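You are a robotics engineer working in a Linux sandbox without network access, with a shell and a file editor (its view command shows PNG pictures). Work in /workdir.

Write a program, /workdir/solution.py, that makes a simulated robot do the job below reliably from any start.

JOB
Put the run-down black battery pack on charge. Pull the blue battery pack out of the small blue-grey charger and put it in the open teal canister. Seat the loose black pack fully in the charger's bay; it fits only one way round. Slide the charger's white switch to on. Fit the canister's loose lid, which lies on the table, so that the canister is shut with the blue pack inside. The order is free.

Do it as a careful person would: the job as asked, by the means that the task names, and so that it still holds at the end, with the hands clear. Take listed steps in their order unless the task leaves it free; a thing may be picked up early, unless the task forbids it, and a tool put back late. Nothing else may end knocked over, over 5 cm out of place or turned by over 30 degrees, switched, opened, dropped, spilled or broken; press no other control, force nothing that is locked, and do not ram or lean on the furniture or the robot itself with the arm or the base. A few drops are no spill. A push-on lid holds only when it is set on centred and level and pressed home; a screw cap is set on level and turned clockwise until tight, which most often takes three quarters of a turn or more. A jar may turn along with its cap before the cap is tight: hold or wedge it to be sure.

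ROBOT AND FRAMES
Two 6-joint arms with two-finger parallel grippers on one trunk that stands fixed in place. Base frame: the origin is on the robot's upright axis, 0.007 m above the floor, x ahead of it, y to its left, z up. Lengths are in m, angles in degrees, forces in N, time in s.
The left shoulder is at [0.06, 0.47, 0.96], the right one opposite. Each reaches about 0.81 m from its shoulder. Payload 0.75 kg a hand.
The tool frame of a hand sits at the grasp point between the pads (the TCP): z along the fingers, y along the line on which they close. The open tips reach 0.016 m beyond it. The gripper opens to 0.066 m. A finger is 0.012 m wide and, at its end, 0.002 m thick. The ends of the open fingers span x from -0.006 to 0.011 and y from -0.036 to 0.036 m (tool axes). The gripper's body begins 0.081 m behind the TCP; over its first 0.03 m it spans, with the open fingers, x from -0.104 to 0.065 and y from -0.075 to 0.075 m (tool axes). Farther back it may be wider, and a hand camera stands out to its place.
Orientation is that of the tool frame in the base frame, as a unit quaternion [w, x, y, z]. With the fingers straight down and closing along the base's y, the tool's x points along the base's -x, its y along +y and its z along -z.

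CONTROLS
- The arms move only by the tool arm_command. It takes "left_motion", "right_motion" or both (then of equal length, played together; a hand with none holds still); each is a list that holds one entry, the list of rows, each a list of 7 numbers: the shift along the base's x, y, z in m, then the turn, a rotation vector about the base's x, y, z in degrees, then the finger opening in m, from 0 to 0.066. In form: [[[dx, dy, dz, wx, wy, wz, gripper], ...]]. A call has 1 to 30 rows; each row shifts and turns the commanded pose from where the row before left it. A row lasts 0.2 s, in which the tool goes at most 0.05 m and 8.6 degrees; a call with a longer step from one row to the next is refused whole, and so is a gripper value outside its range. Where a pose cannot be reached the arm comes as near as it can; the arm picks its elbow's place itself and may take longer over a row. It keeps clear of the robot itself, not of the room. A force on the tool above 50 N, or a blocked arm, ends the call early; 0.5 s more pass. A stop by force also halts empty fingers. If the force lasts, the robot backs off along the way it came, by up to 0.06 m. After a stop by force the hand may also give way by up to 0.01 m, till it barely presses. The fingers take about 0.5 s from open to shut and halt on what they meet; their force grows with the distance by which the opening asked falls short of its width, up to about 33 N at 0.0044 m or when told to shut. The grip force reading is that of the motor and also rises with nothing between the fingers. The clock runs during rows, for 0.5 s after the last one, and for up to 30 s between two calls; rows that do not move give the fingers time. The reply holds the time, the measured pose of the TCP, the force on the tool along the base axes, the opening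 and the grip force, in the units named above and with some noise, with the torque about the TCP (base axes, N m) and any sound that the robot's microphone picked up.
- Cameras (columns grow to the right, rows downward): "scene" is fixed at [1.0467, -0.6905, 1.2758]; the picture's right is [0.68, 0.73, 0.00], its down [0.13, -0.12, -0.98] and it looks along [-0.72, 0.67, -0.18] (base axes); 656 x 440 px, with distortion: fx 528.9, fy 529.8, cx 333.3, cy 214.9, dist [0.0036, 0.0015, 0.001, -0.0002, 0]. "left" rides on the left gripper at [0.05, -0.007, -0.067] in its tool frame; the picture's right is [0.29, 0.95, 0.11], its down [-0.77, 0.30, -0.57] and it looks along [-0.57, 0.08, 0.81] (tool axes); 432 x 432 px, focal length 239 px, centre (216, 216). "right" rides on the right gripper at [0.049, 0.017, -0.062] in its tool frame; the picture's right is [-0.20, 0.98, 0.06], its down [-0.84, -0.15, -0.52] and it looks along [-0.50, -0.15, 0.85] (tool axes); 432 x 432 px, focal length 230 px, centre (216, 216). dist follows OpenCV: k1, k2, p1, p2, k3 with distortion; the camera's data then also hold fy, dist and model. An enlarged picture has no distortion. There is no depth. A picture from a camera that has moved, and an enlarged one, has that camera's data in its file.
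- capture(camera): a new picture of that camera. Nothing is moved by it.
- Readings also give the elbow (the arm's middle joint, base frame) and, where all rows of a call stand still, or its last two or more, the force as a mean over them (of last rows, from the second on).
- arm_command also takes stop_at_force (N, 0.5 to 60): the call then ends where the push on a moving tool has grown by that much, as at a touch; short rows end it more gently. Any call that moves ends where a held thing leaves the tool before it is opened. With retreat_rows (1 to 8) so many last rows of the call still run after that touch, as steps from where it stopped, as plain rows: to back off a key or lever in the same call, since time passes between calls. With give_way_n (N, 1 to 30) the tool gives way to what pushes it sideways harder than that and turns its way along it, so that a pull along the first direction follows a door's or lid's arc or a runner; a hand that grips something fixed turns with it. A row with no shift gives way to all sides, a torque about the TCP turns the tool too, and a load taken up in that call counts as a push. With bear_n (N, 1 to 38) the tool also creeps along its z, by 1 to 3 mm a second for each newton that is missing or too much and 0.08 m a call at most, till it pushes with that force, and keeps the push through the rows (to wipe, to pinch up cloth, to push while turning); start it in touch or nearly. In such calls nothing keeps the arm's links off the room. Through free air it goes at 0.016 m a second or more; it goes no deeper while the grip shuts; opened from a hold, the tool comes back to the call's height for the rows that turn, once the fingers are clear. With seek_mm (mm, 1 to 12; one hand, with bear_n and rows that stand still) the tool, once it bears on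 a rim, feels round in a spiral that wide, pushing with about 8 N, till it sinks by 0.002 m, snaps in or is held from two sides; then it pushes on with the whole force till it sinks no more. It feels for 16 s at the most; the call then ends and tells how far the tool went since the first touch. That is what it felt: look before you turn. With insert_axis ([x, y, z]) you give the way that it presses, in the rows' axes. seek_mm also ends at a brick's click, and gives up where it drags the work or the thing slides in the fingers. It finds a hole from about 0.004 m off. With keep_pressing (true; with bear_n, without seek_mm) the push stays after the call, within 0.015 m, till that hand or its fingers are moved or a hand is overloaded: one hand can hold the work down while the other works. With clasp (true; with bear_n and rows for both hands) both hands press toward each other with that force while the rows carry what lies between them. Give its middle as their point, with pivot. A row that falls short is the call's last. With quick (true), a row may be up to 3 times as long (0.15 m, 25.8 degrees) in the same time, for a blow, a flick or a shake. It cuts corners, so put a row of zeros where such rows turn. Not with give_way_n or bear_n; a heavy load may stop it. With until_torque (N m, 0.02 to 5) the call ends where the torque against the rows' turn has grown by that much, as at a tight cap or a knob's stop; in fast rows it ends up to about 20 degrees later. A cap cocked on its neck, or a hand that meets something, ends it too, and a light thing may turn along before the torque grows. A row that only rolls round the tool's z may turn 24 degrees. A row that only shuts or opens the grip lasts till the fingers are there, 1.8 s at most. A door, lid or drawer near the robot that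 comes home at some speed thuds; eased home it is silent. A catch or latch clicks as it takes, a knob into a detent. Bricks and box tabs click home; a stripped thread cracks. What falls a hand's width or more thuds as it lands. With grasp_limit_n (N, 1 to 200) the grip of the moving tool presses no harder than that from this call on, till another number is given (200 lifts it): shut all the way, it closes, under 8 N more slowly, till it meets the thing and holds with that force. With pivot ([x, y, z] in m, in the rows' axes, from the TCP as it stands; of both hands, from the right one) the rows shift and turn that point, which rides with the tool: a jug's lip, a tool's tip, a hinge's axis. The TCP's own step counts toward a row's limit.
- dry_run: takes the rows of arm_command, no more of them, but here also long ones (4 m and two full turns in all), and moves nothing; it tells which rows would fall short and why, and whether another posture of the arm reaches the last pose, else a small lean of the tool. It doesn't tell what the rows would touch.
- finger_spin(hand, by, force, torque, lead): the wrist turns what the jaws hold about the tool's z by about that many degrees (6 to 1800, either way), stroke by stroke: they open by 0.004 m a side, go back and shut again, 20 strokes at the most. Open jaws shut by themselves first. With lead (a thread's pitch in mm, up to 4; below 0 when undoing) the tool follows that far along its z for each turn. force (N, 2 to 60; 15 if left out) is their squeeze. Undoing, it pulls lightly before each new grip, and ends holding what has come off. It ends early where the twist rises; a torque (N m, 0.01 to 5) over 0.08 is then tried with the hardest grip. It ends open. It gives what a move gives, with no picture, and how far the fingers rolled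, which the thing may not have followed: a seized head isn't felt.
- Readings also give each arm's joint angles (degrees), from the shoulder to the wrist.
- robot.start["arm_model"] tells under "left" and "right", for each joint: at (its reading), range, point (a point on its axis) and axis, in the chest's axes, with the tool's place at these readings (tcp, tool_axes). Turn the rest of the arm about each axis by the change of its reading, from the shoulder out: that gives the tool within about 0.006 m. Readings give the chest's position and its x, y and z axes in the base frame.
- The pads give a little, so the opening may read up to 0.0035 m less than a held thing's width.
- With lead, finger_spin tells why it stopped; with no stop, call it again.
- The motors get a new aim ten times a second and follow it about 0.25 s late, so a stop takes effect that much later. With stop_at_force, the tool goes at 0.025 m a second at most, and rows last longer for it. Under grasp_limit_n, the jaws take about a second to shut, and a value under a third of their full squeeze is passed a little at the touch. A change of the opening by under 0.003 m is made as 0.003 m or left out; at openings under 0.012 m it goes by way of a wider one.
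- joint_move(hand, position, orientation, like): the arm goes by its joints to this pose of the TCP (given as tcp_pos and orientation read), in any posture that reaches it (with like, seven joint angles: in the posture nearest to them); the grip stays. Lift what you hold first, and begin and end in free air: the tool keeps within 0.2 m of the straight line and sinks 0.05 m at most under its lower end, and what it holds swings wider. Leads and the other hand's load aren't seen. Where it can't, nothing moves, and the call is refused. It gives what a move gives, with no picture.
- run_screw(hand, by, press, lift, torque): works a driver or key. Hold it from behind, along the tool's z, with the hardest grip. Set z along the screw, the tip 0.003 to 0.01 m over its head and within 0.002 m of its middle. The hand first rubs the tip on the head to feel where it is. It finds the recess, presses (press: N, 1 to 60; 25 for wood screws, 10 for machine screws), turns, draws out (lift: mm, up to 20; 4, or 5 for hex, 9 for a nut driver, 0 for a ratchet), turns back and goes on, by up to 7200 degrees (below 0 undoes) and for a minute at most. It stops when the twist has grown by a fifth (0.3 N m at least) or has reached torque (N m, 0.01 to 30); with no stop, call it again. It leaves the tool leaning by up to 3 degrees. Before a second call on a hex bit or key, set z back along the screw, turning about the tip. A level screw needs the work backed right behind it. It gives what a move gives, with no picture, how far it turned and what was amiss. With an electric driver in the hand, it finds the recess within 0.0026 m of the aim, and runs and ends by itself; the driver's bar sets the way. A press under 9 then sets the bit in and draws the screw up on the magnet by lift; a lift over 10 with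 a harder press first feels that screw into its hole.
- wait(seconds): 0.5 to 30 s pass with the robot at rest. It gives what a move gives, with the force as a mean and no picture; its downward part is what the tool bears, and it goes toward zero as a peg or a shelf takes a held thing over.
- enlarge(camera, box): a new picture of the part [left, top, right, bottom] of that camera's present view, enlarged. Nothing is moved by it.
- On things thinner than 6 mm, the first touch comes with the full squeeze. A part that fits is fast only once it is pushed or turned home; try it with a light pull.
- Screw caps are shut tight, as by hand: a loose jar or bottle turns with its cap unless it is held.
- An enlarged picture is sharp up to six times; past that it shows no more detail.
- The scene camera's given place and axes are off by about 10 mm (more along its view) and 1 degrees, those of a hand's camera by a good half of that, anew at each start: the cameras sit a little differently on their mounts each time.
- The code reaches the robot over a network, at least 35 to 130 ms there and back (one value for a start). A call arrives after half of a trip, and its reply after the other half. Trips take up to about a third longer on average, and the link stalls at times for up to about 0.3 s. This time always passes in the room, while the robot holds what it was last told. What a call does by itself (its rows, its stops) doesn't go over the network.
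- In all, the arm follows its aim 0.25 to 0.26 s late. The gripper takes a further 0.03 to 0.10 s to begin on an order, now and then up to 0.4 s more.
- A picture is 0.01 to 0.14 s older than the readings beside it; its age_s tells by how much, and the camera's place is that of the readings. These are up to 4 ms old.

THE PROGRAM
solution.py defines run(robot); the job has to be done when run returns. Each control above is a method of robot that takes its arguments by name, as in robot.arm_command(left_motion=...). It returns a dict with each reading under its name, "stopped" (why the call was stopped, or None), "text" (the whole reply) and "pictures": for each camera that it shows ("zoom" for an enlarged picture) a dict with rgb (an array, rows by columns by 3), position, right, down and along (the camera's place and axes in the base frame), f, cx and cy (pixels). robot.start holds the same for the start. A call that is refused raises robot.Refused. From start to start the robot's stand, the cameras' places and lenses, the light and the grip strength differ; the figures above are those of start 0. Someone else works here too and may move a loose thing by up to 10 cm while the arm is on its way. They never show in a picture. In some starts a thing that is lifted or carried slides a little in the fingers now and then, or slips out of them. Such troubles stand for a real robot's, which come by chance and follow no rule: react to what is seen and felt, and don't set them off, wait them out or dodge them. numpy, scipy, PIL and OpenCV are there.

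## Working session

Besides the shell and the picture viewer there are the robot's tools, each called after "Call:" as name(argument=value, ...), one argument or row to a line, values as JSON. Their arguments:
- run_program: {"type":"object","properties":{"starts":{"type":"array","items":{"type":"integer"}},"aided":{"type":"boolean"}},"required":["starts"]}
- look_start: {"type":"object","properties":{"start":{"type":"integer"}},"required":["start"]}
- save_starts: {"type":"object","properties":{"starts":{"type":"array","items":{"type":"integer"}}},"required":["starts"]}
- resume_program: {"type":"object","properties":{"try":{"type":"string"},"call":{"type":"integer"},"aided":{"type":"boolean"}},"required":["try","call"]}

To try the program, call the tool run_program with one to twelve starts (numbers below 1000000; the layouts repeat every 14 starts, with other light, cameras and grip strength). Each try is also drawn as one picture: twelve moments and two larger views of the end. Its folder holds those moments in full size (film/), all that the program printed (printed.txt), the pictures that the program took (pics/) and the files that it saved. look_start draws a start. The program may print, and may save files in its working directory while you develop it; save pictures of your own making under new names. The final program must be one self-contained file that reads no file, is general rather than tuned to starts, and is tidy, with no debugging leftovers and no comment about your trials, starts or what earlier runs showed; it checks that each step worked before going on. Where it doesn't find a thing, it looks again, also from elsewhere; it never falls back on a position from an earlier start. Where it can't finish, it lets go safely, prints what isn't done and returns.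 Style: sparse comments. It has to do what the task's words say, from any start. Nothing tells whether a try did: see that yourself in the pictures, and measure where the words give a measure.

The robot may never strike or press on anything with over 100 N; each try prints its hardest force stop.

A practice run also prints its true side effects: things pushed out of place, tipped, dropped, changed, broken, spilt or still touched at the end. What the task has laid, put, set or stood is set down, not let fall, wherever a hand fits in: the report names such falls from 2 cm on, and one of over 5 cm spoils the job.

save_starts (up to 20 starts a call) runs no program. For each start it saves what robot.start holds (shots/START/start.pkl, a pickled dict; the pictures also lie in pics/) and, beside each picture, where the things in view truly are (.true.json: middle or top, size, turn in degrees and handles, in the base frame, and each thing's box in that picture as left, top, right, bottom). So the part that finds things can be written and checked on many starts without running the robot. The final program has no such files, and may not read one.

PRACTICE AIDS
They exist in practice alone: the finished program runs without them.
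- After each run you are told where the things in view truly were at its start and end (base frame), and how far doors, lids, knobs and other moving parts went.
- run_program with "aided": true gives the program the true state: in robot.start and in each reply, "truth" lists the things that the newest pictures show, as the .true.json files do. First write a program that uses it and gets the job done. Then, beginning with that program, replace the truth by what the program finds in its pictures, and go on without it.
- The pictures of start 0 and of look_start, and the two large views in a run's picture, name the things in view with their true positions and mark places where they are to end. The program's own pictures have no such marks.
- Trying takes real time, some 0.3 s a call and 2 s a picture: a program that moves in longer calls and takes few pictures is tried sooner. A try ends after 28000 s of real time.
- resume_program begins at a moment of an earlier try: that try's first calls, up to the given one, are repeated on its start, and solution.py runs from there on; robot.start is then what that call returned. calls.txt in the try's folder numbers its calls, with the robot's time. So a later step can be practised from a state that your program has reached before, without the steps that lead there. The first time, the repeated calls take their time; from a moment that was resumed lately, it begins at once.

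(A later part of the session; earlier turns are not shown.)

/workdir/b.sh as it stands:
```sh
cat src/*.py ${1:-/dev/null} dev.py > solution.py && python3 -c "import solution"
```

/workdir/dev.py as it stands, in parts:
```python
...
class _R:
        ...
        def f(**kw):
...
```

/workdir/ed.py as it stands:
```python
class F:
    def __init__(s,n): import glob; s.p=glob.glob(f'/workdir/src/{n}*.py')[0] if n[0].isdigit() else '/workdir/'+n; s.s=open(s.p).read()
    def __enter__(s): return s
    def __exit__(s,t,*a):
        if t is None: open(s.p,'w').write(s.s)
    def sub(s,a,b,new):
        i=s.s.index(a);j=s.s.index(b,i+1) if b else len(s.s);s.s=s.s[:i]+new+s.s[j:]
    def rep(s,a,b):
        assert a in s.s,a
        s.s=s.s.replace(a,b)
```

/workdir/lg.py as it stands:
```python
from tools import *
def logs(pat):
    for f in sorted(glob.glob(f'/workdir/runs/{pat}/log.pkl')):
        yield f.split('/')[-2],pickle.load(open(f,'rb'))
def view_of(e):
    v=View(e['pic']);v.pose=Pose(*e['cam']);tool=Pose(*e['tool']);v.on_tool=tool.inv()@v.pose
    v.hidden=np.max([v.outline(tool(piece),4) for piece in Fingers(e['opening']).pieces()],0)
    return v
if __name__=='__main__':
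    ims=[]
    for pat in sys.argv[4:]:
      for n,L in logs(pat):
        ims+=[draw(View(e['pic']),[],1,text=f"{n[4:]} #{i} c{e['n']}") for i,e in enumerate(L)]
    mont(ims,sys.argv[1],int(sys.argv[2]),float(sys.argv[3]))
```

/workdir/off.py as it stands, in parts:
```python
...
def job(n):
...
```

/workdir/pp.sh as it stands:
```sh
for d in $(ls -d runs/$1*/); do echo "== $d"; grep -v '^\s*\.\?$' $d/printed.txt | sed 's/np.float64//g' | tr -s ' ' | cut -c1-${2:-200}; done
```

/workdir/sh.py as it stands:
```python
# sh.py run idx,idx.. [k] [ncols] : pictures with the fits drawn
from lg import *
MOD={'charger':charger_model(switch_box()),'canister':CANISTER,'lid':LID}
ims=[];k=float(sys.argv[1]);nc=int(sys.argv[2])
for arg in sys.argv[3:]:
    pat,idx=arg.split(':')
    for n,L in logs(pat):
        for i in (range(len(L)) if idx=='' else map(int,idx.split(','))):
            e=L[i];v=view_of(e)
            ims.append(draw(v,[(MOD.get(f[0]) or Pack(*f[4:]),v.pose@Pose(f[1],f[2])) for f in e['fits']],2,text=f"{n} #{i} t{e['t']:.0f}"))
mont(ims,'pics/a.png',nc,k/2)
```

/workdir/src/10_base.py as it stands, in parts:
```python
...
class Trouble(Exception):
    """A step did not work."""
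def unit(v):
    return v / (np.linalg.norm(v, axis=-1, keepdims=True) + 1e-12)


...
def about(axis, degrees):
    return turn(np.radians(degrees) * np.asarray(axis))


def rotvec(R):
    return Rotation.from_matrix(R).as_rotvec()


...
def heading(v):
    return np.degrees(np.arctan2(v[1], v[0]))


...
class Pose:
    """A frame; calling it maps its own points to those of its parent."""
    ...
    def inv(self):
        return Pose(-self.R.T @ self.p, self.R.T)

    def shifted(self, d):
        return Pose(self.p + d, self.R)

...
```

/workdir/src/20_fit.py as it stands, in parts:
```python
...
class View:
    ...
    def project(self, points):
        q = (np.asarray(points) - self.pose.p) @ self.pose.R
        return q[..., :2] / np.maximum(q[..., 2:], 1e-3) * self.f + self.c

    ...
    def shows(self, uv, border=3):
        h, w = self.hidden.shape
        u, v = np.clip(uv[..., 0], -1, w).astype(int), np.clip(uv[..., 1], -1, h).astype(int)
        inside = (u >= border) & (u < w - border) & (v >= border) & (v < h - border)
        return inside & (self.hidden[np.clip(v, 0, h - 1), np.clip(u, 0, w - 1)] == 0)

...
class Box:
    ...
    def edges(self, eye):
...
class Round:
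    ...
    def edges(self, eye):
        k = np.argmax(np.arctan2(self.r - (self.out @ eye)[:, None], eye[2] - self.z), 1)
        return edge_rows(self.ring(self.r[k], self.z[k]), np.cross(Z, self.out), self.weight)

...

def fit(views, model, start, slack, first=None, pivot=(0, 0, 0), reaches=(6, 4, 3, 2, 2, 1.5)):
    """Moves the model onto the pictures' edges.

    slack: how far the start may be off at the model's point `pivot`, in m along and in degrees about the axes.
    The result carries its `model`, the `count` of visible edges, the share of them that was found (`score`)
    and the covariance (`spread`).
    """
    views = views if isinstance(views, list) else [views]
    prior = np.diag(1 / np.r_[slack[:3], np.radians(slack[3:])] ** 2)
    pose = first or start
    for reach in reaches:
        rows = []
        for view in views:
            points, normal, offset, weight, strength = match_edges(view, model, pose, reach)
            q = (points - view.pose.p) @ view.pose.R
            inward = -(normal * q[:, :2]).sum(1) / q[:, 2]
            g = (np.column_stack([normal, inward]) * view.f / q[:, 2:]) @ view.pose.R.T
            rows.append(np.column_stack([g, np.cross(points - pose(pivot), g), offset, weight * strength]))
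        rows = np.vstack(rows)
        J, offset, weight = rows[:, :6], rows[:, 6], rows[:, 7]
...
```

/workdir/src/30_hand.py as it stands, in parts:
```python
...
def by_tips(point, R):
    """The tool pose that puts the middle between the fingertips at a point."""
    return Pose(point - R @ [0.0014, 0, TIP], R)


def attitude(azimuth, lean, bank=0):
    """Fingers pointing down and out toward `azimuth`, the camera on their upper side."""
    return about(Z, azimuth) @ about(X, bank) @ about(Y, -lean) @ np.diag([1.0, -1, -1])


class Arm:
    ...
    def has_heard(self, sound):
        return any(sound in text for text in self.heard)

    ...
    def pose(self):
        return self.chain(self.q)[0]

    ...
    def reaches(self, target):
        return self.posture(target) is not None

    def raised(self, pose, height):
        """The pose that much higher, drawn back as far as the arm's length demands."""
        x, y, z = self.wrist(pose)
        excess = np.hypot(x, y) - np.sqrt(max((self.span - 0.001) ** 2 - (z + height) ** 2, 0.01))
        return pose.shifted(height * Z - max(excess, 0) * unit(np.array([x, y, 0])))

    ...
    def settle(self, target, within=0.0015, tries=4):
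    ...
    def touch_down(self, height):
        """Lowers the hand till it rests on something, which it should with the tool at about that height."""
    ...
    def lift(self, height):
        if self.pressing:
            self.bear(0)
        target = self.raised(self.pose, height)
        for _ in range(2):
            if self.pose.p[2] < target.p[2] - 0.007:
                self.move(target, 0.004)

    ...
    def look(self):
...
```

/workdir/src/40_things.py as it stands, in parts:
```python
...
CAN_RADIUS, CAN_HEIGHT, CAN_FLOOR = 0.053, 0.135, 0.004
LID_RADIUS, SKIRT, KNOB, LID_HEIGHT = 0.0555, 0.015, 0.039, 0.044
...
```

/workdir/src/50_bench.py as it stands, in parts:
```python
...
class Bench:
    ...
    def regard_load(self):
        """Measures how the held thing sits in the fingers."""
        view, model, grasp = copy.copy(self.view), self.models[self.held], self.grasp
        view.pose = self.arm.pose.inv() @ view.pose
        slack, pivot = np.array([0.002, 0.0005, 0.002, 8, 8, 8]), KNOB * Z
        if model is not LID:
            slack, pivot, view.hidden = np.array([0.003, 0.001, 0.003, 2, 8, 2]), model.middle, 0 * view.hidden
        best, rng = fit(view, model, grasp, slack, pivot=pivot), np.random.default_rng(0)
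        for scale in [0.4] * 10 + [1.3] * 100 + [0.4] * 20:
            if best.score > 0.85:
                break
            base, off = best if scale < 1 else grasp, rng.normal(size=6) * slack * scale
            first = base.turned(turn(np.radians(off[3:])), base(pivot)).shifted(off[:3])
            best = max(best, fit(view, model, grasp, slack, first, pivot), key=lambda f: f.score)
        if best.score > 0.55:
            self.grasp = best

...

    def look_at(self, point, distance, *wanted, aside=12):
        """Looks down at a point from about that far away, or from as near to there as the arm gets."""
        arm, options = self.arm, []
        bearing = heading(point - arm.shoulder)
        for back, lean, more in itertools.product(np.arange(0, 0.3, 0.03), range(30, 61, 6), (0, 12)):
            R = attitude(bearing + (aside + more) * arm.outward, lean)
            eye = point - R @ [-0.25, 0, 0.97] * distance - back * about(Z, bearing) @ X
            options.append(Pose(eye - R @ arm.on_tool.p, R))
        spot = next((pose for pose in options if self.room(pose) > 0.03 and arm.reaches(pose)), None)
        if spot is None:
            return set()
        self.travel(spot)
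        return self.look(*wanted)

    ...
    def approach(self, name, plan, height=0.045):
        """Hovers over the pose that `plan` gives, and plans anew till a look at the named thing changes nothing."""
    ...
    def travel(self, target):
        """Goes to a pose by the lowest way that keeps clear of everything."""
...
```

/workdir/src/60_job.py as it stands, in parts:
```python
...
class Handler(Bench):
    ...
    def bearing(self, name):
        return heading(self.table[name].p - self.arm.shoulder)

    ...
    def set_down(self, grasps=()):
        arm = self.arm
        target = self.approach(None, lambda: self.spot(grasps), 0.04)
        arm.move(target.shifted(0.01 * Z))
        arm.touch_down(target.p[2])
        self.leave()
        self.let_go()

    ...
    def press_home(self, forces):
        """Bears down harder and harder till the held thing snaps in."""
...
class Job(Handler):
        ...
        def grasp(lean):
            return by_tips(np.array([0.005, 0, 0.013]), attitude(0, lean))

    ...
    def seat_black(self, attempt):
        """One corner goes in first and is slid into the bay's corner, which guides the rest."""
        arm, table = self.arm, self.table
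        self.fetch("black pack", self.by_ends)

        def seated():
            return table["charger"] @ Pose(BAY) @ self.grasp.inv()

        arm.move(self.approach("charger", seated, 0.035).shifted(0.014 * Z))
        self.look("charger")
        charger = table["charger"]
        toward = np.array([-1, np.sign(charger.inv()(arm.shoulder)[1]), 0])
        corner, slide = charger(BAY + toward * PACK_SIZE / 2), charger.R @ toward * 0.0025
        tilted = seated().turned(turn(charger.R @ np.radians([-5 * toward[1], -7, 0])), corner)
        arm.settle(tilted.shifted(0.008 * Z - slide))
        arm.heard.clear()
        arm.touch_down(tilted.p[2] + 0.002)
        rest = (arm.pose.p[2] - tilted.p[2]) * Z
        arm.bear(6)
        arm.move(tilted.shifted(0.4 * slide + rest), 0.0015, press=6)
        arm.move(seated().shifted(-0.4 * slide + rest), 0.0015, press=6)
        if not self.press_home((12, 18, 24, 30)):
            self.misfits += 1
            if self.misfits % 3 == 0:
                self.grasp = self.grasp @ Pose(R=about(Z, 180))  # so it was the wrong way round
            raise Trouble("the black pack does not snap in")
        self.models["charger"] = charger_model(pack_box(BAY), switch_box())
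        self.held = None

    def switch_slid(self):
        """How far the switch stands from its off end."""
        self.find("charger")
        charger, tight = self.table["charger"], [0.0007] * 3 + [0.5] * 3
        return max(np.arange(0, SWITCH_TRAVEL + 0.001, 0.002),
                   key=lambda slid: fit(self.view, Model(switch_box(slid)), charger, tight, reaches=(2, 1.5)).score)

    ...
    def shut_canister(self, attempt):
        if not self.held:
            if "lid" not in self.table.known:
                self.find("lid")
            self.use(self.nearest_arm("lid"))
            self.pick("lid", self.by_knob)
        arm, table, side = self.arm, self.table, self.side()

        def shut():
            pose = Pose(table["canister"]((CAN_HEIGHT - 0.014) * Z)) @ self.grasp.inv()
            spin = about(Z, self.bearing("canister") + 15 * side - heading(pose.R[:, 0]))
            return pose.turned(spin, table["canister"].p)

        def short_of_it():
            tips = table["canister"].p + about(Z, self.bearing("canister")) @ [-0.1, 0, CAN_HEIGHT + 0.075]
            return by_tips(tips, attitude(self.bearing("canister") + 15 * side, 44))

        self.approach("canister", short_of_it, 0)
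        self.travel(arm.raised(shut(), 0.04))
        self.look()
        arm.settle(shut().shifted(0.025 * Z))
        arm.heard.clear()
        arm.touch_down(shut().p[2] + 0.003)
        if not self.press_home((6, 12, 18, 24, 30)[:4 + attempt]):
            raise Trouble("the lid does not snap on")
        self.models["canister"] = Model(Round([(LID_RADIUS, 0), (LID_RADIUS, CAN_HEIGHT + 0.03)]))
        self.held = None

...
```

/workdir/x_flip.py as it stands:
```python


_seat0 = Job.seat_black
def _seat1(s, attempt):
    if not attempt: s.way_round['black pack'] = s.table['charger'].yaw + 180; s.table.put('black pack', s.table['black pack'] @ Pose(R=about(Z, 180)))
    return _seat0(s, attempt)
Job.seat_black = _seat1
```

```bash
cd /workdir; ./pp.sh 030 150 | sed -n '/STEP shut/,/cpu/p'; python3 sh.py 0.8 4 030_start4:17,18,19
```

```text
[160|83] STEP shut_canister
[176|88] look#17 lid : lid 0.94/0[ 9 -5 0]
[179|90] settle [-1 0 -1] o42.8 z941.5 L41 F2 [189 10 -45] yaw -53 tilt 0/0 @[ 484 -102 966]
[181|91] grip 0 o19.9 z941.6 L42 F0 [188 11 -45] yaw -53 tilt 0/0 @[ 484 -102 966]
[182|92] lift 0.015 o19.9 z952.3 L41 F-6 [188 11 -35] yaw -53 tilt 0/0 @[ 484 -102 966]
[182|93] look#18 : HELD 0.88 d[ 1. -0.1 0.3] r[0.2 1.4 0.2] tilt 1/0
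[194|96] look#19 canis : HELD 0.88 d[-1.5 -5. 2. ] r[ 5.6 -0.9 4.7] tilt 8/8 canis 0.90/16[10 -3 -1]
[198|99] look#20 : HELD 0.91 d[-0.2 -0.1 -0.3] r[0.1 0. 0.1] tilt 1/1
[199|100] settle [ 1 1 -2] o19.8 z1087.5 L41 F7 [-1 2 95] yaw -46 tilt 1/0 @[ 484 -102 966]
[201|101] touch_down 5.8 o19.9 z1073.3 L43 F11 [-1 3 81] yaw -45 tilt 8/0 @[ 484 -103 967]
[202|102] bear 6 o19.9 z1073.1 L43 F15 [-2 3 82] yaw -46 tilt 8/0 @[ 484 -102 966]
[204|103] bear 12 o19.9 z1073.1 L42 F21 [-3 2 82] yaw -46 tilt 8/0 @[ 484 -102 966]
[205|104] bear 18 o19.9 z1073.8 L42 F28 [-4 2 82] yaw -46 tilt 8/1 @[ 483 -103 967]
[206|105] bear 24 o19.9 z1069.9 L41 F36 [-6 0 81] yaw -46 tilt 9/2 @[ 482 -104 968]
[208|106] bear 0 o19.9 z1069.6 L41 F4 [-6 0 82] yaw -46 tilt 10/2 @[ 481 -104 968]
[208|106] TROUBLE the lid does not snap on
[209|107] grip 0 o19.9 z1069.6 L41 F6 [-6 0 82] yaw -46 tilt 10/2 @[ 481 -104 968]
[211|108] lift 0.03 o19.9 z1097.2 L41 F-10 [ -7 0 112] yaw -46 tilt 10/0 @[ 483 -103 966]
[211|108] STEP shut_canister
[214|110] look#21 canis : HELD 0.56 d[7.5 6.4 3.4] r[-7.8 8.6 -5.3] tilt 12/10
[231|114] look#22 canis : HELD 0.64 d[ 0.7 -2.2 -1.4] r[2.5 0. 1.6] tilt 3/5 charg 0.84/6[ 9 -4 -1]
[234|116] look#23 canis : HELD 0.83 d[ 0.6 1.2 -3. ] r[-1.5 -1.5 -1. ] tilt 3/4 canis 0.97/3[11 -2 -1] charg 0.82/4[ 9 -4 -1]
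[255|121] look#24 : HELD 0.89 d[ 0.2 -0.2 -0.4] r[0.4 0.7 0.2] tilt 1/1
[256|122] settle [0 0 1] o19.9 z1084.2 L33 F7 [ 0 2 99] yaw -40 tilt 2/0 @[ 483 -103 966]
[258|123] !! heard: snap
[260|124] touch_down 0.1 o19.9 z1061.6 L33 F11 [ 0 1 75] yaw -40 tilt 1/1 @[ 483 -102 967]
[260|125] bear 0 o19.9 z1061.5 L33 F5 [ 0 1 75] yaw -40 tilt 1/1 @[ 484 -102 967]
[263|126] grip 0.066 o65.9 z1061.5 L33 F-4 [ 0 0 76] yaw -40 tilt 0/0 @[ 483 -103 966]
[266|127] lift 0.04 o65.9 z1100.8 L33 F-11 [ 0 0 76] yaw -40 tilt 0/0 @[ 483 -103 966]
[278|129] cpu 16.2 pics 25
[154|82] STEP shut_canister
[173|86] look#17 lid : lid 0.95/2[-5 1 -1]
[177|89] settle [0 2 0][0 0 0] o42.0 z950.5 L30 F6 [176 51 -46] yaw -29 tilt 0/0 @[428 341 974]
[178|90] grip 0 o20.2 z949.9 L30 F9 [176 51 -46] yaw -29 tilt 0/0 @[428 341 974]
[180|91] lift 0.015 o20.2 z966.4 L30 F-11 [177 52 -30] yaw -30 tilt 0/0 @[428 341 974]
[180|92] look#18 : HELD 0.89 d[0.7 0.3 0.3] r[-0.5 0.1 -0.3] tilt 0/0
[189|95] look#19 canis : HELD 0.90 d[-2. -0.3 0.7] r[ 0.4 -2.4 0.2] tilt 13/14
[205|99] look#20 canis : HELD 0.88 d[-0.6 2. 1.3] r[-2.3 0.3 -1.5] tilt 3/2
[207|101] look#21 canis : HELD 0.89 d[-0.1 -0.3 -0.4] r[ 0.4 -0.2 0.2] tilt 4/3 canis 0.97/2[-6 0 -1]
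[229|106] look#22 : HELD 0.90 d[2.2 4.3 2. ] r[-5.3 3.6 -3.5] tilt 7/8
[231|108] settle [-2 2 -4][ 1 0 -2] o19.9 z1098.5 L30 F-10 [-1 -1 99] yaw -38 tilt 1/0 @[428 341 974]
[236|111] !! heard: snap
[237|112] touch_down -4.4 o20.0 z1073.6 L31 F14 [ 1 0 76] yaw -37 tilt 1/0 @[429 341 974]
[238|113] bear 0 o20.0 z1073.4 L30 F4 [ 1 0 75] yaw -37 tilt 1/0 @[429 341 974]
[240|114] grip 0.066 o65.9 z1073.5 L30 F5 [ 0 0 75] yaw -37 tilt 0/0 @[429 342 974]
[243|115] lift 0.04 o65.9 z1111.2 L30 F-9 [ 0 0 75] yaw -37 tilt 0/0 @[429 342 974]
[257|118] cpu 10.5 pics 23
```

```bash
cd /workdir && python3 sh.py 0.7 5 030_start7:19,20,21 030_start4:19,21
```

```text
(no output)
```

View /workdir/pics/a.png

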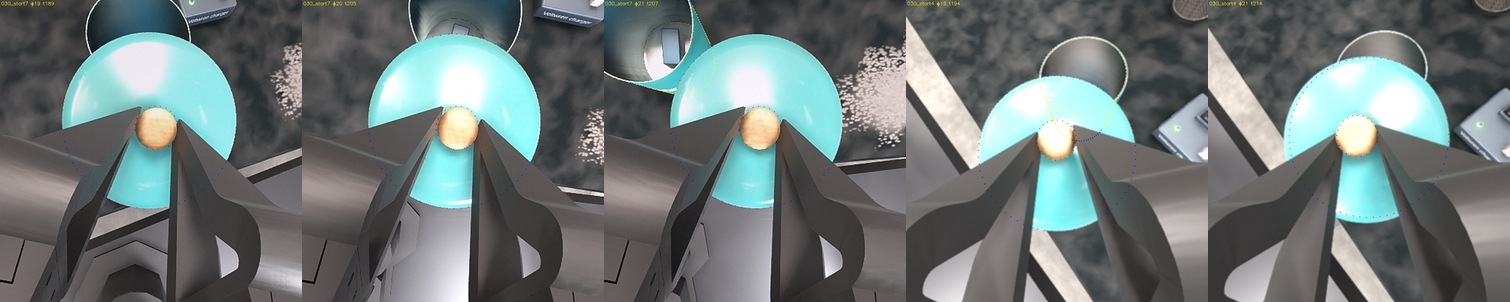

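```bash
cd /workdir && python3 - <<'E'
from ed import F
with F('20') as f:
    f.rep('pivot=(0, 0, 0), reaches=(6, 4, 3, 2, 2, 1.5)):','pivot=(0, 0, 0), capture=6):')
    f.rep('    for reach in reaches:\n','    for reach in (r for r in (30, 20, 12, 6, 4, 3, 2, 2, 1.5) if r <= capture):\n')
    f.rep("    The result carries its","    capture: how many pixels away edges are looked for.\n    The result carries its")
with F('50') as f:
    f.rep('for scale in [0.4] * 10 + [1.3] * 100 + [0.4] * 20:','for scale, capture in itertools.product([0.4] * 5 + [1.3] * 40 + [0.4] * 10, (30, 6)):')
    f.rep('slack, first, pivot), key','slack, first, pivot, capture), key')
    f.rep('''    def look_at(''','''    def shown(self, name, hand):
        """The share of a thing's edges that would show past the fingers and their load from a hand pose."""
        view, place = copy.copy(self.view), self.table[name]
        view.pose = hand @ self.arm.on_tool
        return view.shows(view.project(place(self.models[name].edges(place.inv()(view.pose.p))[:, :3]))).mean()

    def look_at(''')
with F('60') as f:
    f.rep('tight, reaches=(2, 1.5))','tight, capture=2)')
    f.rep('self.misfits % 3 == 0','self.misfits == 5')
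    f.sub('        def short_of_it():','        if not self.press_home((6','''        def lookout():
            R = attitude(self.bearing("canister") + 15 * side, 42)
            spots = [by_tips(table["canister"].p + about(Z, self.bearing("canister") + a) @ [-d, 0, CAN_HEIGHT + 0.08], R)
                     for d in (0.08, 0.1, 0.12, 0.14) for a in (0, -25, 25, -50, 50, -75, 75)]
            return max(filter(arm.reaches, spots), key=lambda spot: min(self.shown("canister", spot), 0.5), default=None)

        self.approach("canister", lookout, 0)
        if not arm.reaches(shut().shifted(0.025 * Z)):
            self.set_down()
            raise Trouble("the lid has turned too far in the fingers")
        self.travel(arm.raised(shut(), 0.04))
        arm.heard.clear()
        nudge = np.zeros(3)
        for again in (True, True, True, False):
            self.look()
            arm.settle(arm.raised(shut(), 0.023).shifted(nudge), 0.0012)
            arm.touch_down(shut().p[2] + 0.003)
            self.look()
            lid = arm.pose @ self.grasp
            if arm.has_heard("snap") or lid.tilt < 5 or not again:
                break
            nudge -= 0.002 * unit(lid.R[:, 2] * [1, 1, 0])  # its high side has caught on the rim
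            arm.lift(0.025)
''')
E
./b.sh; cat > t15.py <<'E'
from off import *
from lg import logs,view_of
j=job(4);n,L=next(logs('030_start4'));arm=j.arm
G=lambda e:Pose(*e['tool']).inv()@Pose(*e['cam'])@Pose(*e['fits'][0][1:3])
e=L[21];j.view=view_of(e);arm.q=e['q'];j.view.pose=arm.pose@j.view.on_tool;j.held='lid';j.grasp=G(L[20]);t0=time.time();j.regard_load()
print(j.grasp.score,np.degrees(rotvec(j.grasp.R@G(L[20]).R.T)),j.grasp(KNOB*Z),G(L[20])(KNOB*Z),time.time()-t0)
P=Pose(*L[20]['tool'])@j.grasp;print(P.tilt,heading(P.R[:,2]))
E
python3 t15.py
```

```text
Traceback (most recent call last):
  File "/workdir/t15.py", line 6, in <module>
    print(j.grasp.score,np.degrees(rotvec(j.grasp.R@G(L[20]).R.T)),j.grasp(KNOB*Z),G(L[20])(KNOB*Z),time.time()-t0)
          ^^^^^^^^^^^^^
AttributeError: 'Pose' object has no attribute 'score'
```

```bash
cd /workdir && ls && wc -l src/*.py && cat b.sh
```

```text
an1.py
an2.py
an3.py
an4.py
an5.py
an6.py
b.sh
dev.py
ed.py
kin.py
lg.py
lib0.py
lst.py
main.py
mont.py
obs.pkl
off.py
pics
pp.sh
runs
sh.py
shots
solution.py
src
src_old
ss.sh
start0
t1.py
t10.py
t11.py
t12.py
t13.py
t14.py
t15.py
t2.py
t3.py
t4.py
t5.py
t6.py
t7.py
t8.py
t9.py
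tools.py
x_flip.py
   85 src/10_base.py
  303 src/20_fit.py
  309 src/30_hand.py
  131 src/40_things.py
  246 src/50_bench.py
  400 src/60_job.py
 1474 total
cat src/*.py ${1:-/dev/null} dev.py > solution.py && python3 -c "import solution"
```

```bash
cd /workdir && cat src/10_base.py src/20_fit.py
```

```text
"""Swaps the pack in the charger, switches the charger on and shuts the old pack in the canister."""
import contextlib
import copy
import itertools

import cv2
import numpy as np
from scipy.spatial.transform import Rotation

X, Y, Z = np.eye(3)
OPEN = 0.066
TIP = 0.016


class Trouble(Exception):
    """A step did not work."""


def unit(v):
    return v / (np.linalg.norm(v, axis=-1, keepdims=True) + 1e-12)


def turn(vector):
    return Rotation.from_rotvec(vector).as_matrix()


def about(axis, degrees):
    return turn(np.radians(degrees) * np.asarray(axis))


def rotvec(R):
    return Rotation.from_matrix(R).as_rotvec()


def swing(a, b):
    """The smallest rotation that takes direction a to direction b."""
    axis = np.cross(a, b)
    return turn(unit(axis) * np.arctan2(np.linalg.norm(axis), a @ b))


def wrap(degrees, period=360):
    return (degrees + period / 2) % period - period / 2


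def heading(v):
    return np.degrees(np.arctan2(v[1], v[0]))


def angle(a, b):
    return np.degrees(np.arccos(np.clip(unit(a) @ unit(b), -1, 1)))


class Pose:
    """A frame; calling it maps its own points to those of its parent."""

    def __init__(self, p=(0, 0, 0), R=np.eye(3)):
        self.p, self.R = np.array(p, float), np.array(R, float)

    def __call__(self, points):
        return np.asarray(points) @ self.R.T + self.p

    def __matmul__(self, other):
        return Pose(self(other.p), self.R @ other.R)

    def inv(self):
        return Pose(-self.R.T @ self.p, self.R.T)

    def shifted(self, d):
        return Pose(self.p + d, self.R)

    def turned(self, R, centre):
        return Pose(centre + R @ (self.p - centre), R @ self.R)

    def near(self, other, distance, degrees):
        return np.linalg.norm(self.p - other.p) < distance and np.linalg.norm(rotvec(self.R @ other.R.T)) < np.radians(degrees)

    @property
    def yaw(self):
        return heading(self.R[:, 1]) - 90

    @property
    def tilt(self):
        return angle(self.R[:, 2], Z)


# ---------------------------------------------------------------- pictures and edge fitting

class View:
    """A picture with its pinhole camera."""

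    def __init__(self, picture):
        rgb = np.ascontiguousarray(picture["rgb"], dtype=np.uint8)
        self.f, self.c = picture["f"], np.array([picture["cx"], picture["cy"]]) - 0.5
        if "dist" in picture:
            K = np.array([[self.f, 0, self.c[0]], [0, picture.get("fy", self.f), self.c[1]], [0, 0, 1]])
            flat = K.copy()
            flat[1, 1] = self.f
            rgb = cv2.undistort(rgb, K, np.array(picture["dist"], float), None, flat)
        axes = np.column_stack([picture[k] for k in ("right", "down", "along")])
        self.pose = Pose(picture["position"], Rotation.from_matrix(axes).as_matrix())
        self.rgb = rgb
        self.tone = cv2.GaussianBlur(np.sqrt(rgb.astype(np.float32) + 20) * 20, (0, 0), 0.7)
        self.hidden = np.zeros(rgb.shape[:2], np.uint8)

    def project(self, points):
        q = (np.asarray(points) - self.pose.p) @ self.pose.R
        return q[..., :2] / np.maximum(q[..., 2:], 1e-3) * self.f + self.c

    def rays(self, uv):
        q = (np.asarray(uv, float) - self.c) / self.f
        return np.concatenate([q, np.ones_like(q[..., :1])], -1) @ self.pose.R.T

    def at_height(self, uv, z):
        d = self.rays(uv)
        return self.pose.p + d * (z - self.pose.p[2]) / np.minimum(d[..., 2:], -1e-3)

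    def shows(self, uv, border=3):
        h, w = self.hidden.shape
        u, v = np.clip(uv[..., 0], -1, w).astype(int), np.clip(uv[..., 1], -1, h).astype(int)
        inside = (u >= border) & (u < w - border) & (v >= border) & (v < h - border)
        return inside & (self.hidden[np.clip(v, 0, h - 1), np.clip(u, 0, w - 1)] == 0)

    def outline(self, points, margin=0):
        mask = np.zeros_like(self.hidden)
        hull = cv2.convexHull(np.clip(self.project(points), -9000, 9000).round().astype(np.int32))
        cv2.fillConvexPoly(mask, hull, 1)
        if margin:
            cv2.polylines(mask, [hull], True, 1, 2 * margin)
        return mask


def sample(image, uv):
    flat = uv.reshape(-1, 2).astype(np.float32)
    grid = np.zeros((-(-len(flat) // 512) * 512, 2), np.float32)
    grid[:len(flat)] = np.clip(flat, -9000, 9000)
    out = cv2.remap(image, grid.reshape(-1, 512, 2), None, cv2.INTER_LINEAR, borderMode=cv2.BORDER_REPLICATE)
    return out.reshape(len(grid), -1)[:len(flat)].reshape(uv.shape[:-1] + image.shape[2:])


def edge_rows(points, tangents, weight):
    """Edges are rows of point, tangent and weight."""
    return np.column_stack([points, np.broadcast_to(tangents, points.shape), np.broadcast_to(weight, len(points))])


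def line(a, b, n):
    return a + np.outer((np.arange(n) + 0.5) / n, np.subtract(b, a))


def outside(excess):
    """Signed distance to a shape from how far points lie beyond each of its extents."""
    return np.linalg.norm(np.maximum(excess, 0), axis=1) + np.minimum(excess.max(1), 0)


class Box:
    """A box with rounded edges."""

    def __init__(self, low, high, radius, weight=1.0, crease=0.3, foot=0.5):
        self.mid, self.half = np.add(low, high) / 2, np.subtract(high, low) / 2
        self.radius, self.weight, self.crease, self.foot = radius, weight, crease, foot

    def corners(self):
        return self.mid + self.half * np.array(list(itertools.product((-1, 1), repeat=3)))

    def skin(self):
        grid = np.array(list(itertools.product(*(np.linspace(-1, 1, int(h / 0.006) + 2) for h in self.half))))
        return self.mid + self.half * grid[np.abs(grid).max(1) == 1]

    def gap(self, points):
        return outside(np.abs(points - self.mid) - self.half)

    def edges(self, eye):
        rows, core, axes = [], self.half - self.radius, np.eye(3)
        for k, si, sj in itertools.product(range(3), (-1, 1), (-1, 1)):
            i, j = (k + 1) % 3, (k + 2) % 3
            ni, nj = si * axes[i], sj * axes[j]
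            centre = self.mid + ni * core[i] + nj * core[j]
            reach = np.linalg.norm(eye - centre)
            facing = sorted(((eye - centre) @ n - self.radius) / reach for n in (ni, nj))
            if facing[1] <= 0 or 0 < facing[0] < 0.12:
                continue
            if facing[0] > 0:
                out, weight = unit(ni + nj), self.crease
            else:
                out = unit(np.cross(axes[k], eye - centre))
                out, weight = out * np.sign(out @ (ni + nj)), self.foot if (ni + nj)[2] < 0 else 1.0
            span = axes[k] * (core[k] - 0.0005)
            count = int(np.clip(core[k] / 0.0012, 4, 24))
            rows.append(edge_rows(line(centre - span, centre + span, count) + out * self.radius,
                                  axes[k], weight * self.weight))
        return np.vstack(rows) if rows else np.zeros((0, 7))

    def hides(self, eye, points):
        d = points - eye + 1e-9
        half = self.half + 0.0004
        a, b = (self.mid - half - eye) / d, (self.mid + half - eye) / d
        enter, leave = np.minimum(a, b).max(1), np.maximum(a, b).min(1)
        return (enter < leave) & (enter < 0.985)


class Round:
    """An upright convex solid of revolution, given as (radius, height) pairs and seen from above."""

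    def __init__(self, profile, weight=1.0, count=72):
        self.r, self.z = np.array(profile).T
        phi = np.linspace(0, 2 * np.pi, count, endpoint=False)
        self.out, self.weight = np.column_stack([np.cos(phi), np.sin(phi), 0 * phi]), weight

    def ring(self, r, z):
        return self.out * np.reshape(r, (-1, 1)) + Z * np.reshape(z, (-1, 1))

    def corners(self):
        return np.vstack([self.ring(r, z) for r, z in zip(self.r, self.z)])

    skin = corners

    def gap(self, points):
        away = np.linalg.norm(points[:, :2], axis=1)
        return outside(np.column_stack([away - self.r.max(), points[:, 2] - self.z[-1]]))

    def edges(self, eye):
        k = np.argmax(np.arctan2(self.r - (self.out @ eye)[:, None], eye[2] - self.z), 1)
        return edge_rows(self.ring(self.r[k], self.z[k]), np.cross(Z, self.out), self.weight)

    def hides(self, eye, points):
        t = (self.z[:, None] - eye[2]) / (points[:, 2] - eye[2] + 1e-9)
        crossing = eye[:2] + t[..., None] * (points - eye)[:, :2]
        return ((t > 0) & (t < 0.985) & (np.linalg.norm(crossing, axis=2) < self.r[:, None] + 0.001)).any(0)


class Tube(Round):
    """An open cylinder: its rim, and the foot and flanks where they show."""

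    def gap(self, points):
        away = np.linalg.norm(points[:, :2], axis=1)
        return outside(np.column_stack([np.abs(away - self.r[-1]) - 0.001, points[:, 2] - self.z[-1]]))

    def edges(self, eye):
        r, height, away = self.r[-1], self.z[-1], np.linalg.norm(eye[:2])
        tangents = np.cross(Z, self.out)
        rows = [edge_rows(self.ring(r, height), tangents, 1.0),
                edge_rows(self.ring(r, 0.002), tangents, 1.0)[self.out @ eye > r + 0.01]]
        if away > r + 0.02:
            for side in (-1, 1):
                foot = about(Z, heading(eye) + side * np.degrees(np.arccos(r / away))) @ X * r
                rows.append(edge_rows(line(foot + 0.005 * Z, foot + 0.85 * height * Z, 20), Z, 1.0))
        return np.vstack(rows)


class Model:
    """A rigid thing made of parts that hide each other."""

    def __init__(self, *parts):
        self.parts = parts

    def corners(self):
        return np.vstack([part.corners() for part in self.parts])

    def skin(self):
        return np.vstack([part.skin() for part in self.parts])

    def gap(self, points):
        return min(part.gap(points).min() for part in self.parts)

    def edges(self, eye):
        rows = []
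        for part in self.parts:
            e = part.edges(eye)
            for other in self.parts:
                if other is not part and len(e):
                    e = e[~other.hides(eye, e[:, :3])]
            rows.append(e[e[:, 6] > 0])
        return np.vstack(rows)


def match_edges(view, model, pose, reach):
    """For each visible model edge point: its place, its normal in the picture, the offset to the seen edge, weights."""
    e = model.edges(pose.inv()(view.pose.p))
    e = e[view.shows(view.project(pose(e[:, :3])))]
    if not len(e):
        return np.zeros((0, 3)), np.zeros((0, 2)), np.zeros(0), np.zeros(0), np.zeros(0)
    points = pose(e[:, :3])
    uv = view.project(points)
    along = unit(view.project(pose(e[:, :3] + 1e-4 * e[:, 3:6])) - uv)
    normal = along[:, ::-1] * [1, -1]
    steps = np.arange(-reach - 1, reach + 1.01, 0.5)
    grid = uv[:, None] + steps[:, None] * normal[:, None]
    profile = np.mean([sample(view.tone, grid + k * along[:, None]) for k in (-2, -1, 0, 1, 2)], 0)
    slope = np.linalg.norm(profile[:, 2:] - profile[:, :-2], axis=2)
    left, mid, right = slope[:, :-2], slope[:, 1:-1], slope[:, 2:]
    steps = steps[2:-2]
    peaks = np.where((mid >= left) & (mid > right), mid, 0)
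    best = np.arange(len(e)), np.argmax(np.sqrt(peaks) * np.exp(-0.7 * (steps / reach) ** 2), 1)
    bend = np.minimum(left[best] - 2 * mid[best] + right[best], -1e-6)
    offset = steps[best[1]] + np.clip(0.25 * (left[best] - right[best]) / bend, -0.25, 0.25)
    return points, normal, offset, e[:, 6], np.clip((peaks[best] - 1.5) / 5, 0, 1)


def fit(views, model, start, slack, first=None, pivot=(0, 0, 0), capture=6):
    """Moves the model onto the pictures' edges.

    slack: how far the start may be off at the model's point `pivot`, in m along and in degrees about the axes.
    capture: how many pixels away edges are looked for.
    The result carries its `model`, the `count` of visible edges, the share of them that was found (`score`)
    and the covariance (`spread`).
    """
    views = views if isinstance(views, list) else [views]
    prior = np.diag(1 / np.r_[slack[:3], np.radians(slack[3:])] ** 2)
    pose = first or start
    for reach in (r for r in (30, 20, 12, 6, 4, 3, 2, 2, 1.5) if r <= capture):
        rows = []
        for view in views:
            points, normal, offset, weight, strength = match_edges(view, model, pose, reach)
            q = (points - view.pose.p) @ view.pose.R
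            inward = -(normal * q[:, :2]).sum(1) / q[:, 2]
            g = (np.column_stack([normal, inward]) * view.f / q[:, 2:]) @ view.pose.R.T
            rows.append(np.column_stack([g, np.cross(points - pose(pivot), g), offset, weight * strength]))
        rows = np.vstack(rows)
        J, offset, weight = rows[:, :6], rows[:, 6], rows[:, 7]
        drift = np.r_[pose(pivot) - start(pivot), rotvec(pose.R @ start.R.T)]
        step = np.zeros(6)
        for scale in reach * np.array([1, 0.6, 0.4, 0.3, 0.3]):
            w = weight / (1 + ((offset - J @ step) / scale) ** 2) ** 2 / reach ** 2
            spread = np.linalg.inv(J.T @ (J * w[:, None]) + prior)
            step = spread @ (J.T @ (w * offset) - prior @ drift)
        pose = pose.turned(turn(step[3:]), pose(pivot)).shifted(step[:3])
    found = total = 0
    for view in views:
        _, _, offset, weight, strength = match_edges(view, model, pose, 2.5)
        found += (weight * strength * np.exp(-0.5 * offset ** 2)).sum()
        total += weight.sum()
    pose.model, pose.count, pose.score, pose.spread = model, total, found / max(total, 1), spread
    return pose


def polish(views, model, start, slack, first=None, tries=12, enough=0.88):
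    """The best of several fits, each begun a little off the best so far."""
    best, rng = fit(views, model, start, slack, first), np.random.default_rng(0)
    middle = model.corners().mean(0)
    for _ in range(tries):
        if best.score > enough:
            break
        off = rng.normal(size=6) * np.minimum(slack, [0.002, 0.002, 0.004, 3, 3, 2])
        first = best.turned(turn(np.radians(off[3:])), best(middle)).shifted(off[:3])
        best = max(best, fit(views, model, start, slack, first), key=lambda f: f.score)
    return best


def edge_field(tone):
    """Saturated edge strength as a vector at twice the gradient's angle."""
    dx, dy = (cv2.Sobel(tone, cv2.CV_32F, *order) / 8 for order in ((1, 0), (0, 1)))
    energy = (dx * dx + dy * dy).sum(2)
    return np.dstack([(dx * dx - dy * dy).sum(2), 2 * (dx * dy).sum(2)]) / (energy + 60)[..., None]


def search(view, model, centre, level, radius, yaws, keep=3):
    """Likely level poses of a model round `centre`, from a template of its edges `level` above its origin."""
    z = centre[2] + level
    height = view.pose.p[2] - z
    if height < 0.02:
        return []
    cell = max(1.5 * np.linalg.norm(view.pose.p - [centre[0], centre[1], z]) / view.f, radius / 170)
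    templates = []
    for yaw in yaws:
        pose = Pose(centre, about(Z, yaw))
        e = model.edges(pose.inv()(view.pose.p))
        e = e[np.abs(e[:, 2] - level) < max(0.009, 2 * cell * height / radius)]
        a, b = (view.at_height(view.project(pose(e[:, :3] + k * e[:, 3:6])), z) for k in (0, 1e-4))
        templates.append(((a - centre)[:, :2] / cell, 2 * np.arctan2((a - b)[:, 0], (b - a)[:, 1]), e[:, 6]))
    arm = int(min(max(np.abs(t[0]).max(initial=1) for t in templates), 250)) + 2
    reach = int(radius / cell) + 1
    axis = np.arange(-arm - reach, arm + reach + 1) * cell
    gx, gy = np.meshgrid(axis + centre[0], axis + centre[1])
    uv = view.project(np.dstack([gx, gy, np.full_like(gx, z)]))
    field = edge_field(sample(view.tone, uv)) * view.shows(uv)[..., None]
    scores = []
    for spots, phase, weight in templates:
        kernel = np.zeros((2 * arm + 1, 2 * arm + 1, 2), np.float32)
        u, v = np.clip(spots.round().astype(int) + arm, 0, 2 * arm).T
        np.add.at(kernel, (v, u), np.column_stack([np.cos(phase), np.sin(phase)]) * weight[:, None])
        scores.append(cv2.matchTemplate(field.astype(np.float32), kernel, cv2.TM_CCORR) / max(weight.sum(), 1))
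    best, which, found = np.max(scores, 0), np.argmax(scores, 0), []
    while len(found) < keep and best.max() > 0.12:
        v, u = np.unravel_index(best.argmax(), best.shape)
        found.append(Pose(centre + np.array([u - reach, v - reach, 0]) * cell, about(Z, yaws[which[v, u]])))
        cv2.circle(best, (int(u), int(v)), int(np.clip(radius / 6, 0.003, 0.012) / cell) + 1, 0, -1)
    return found
```

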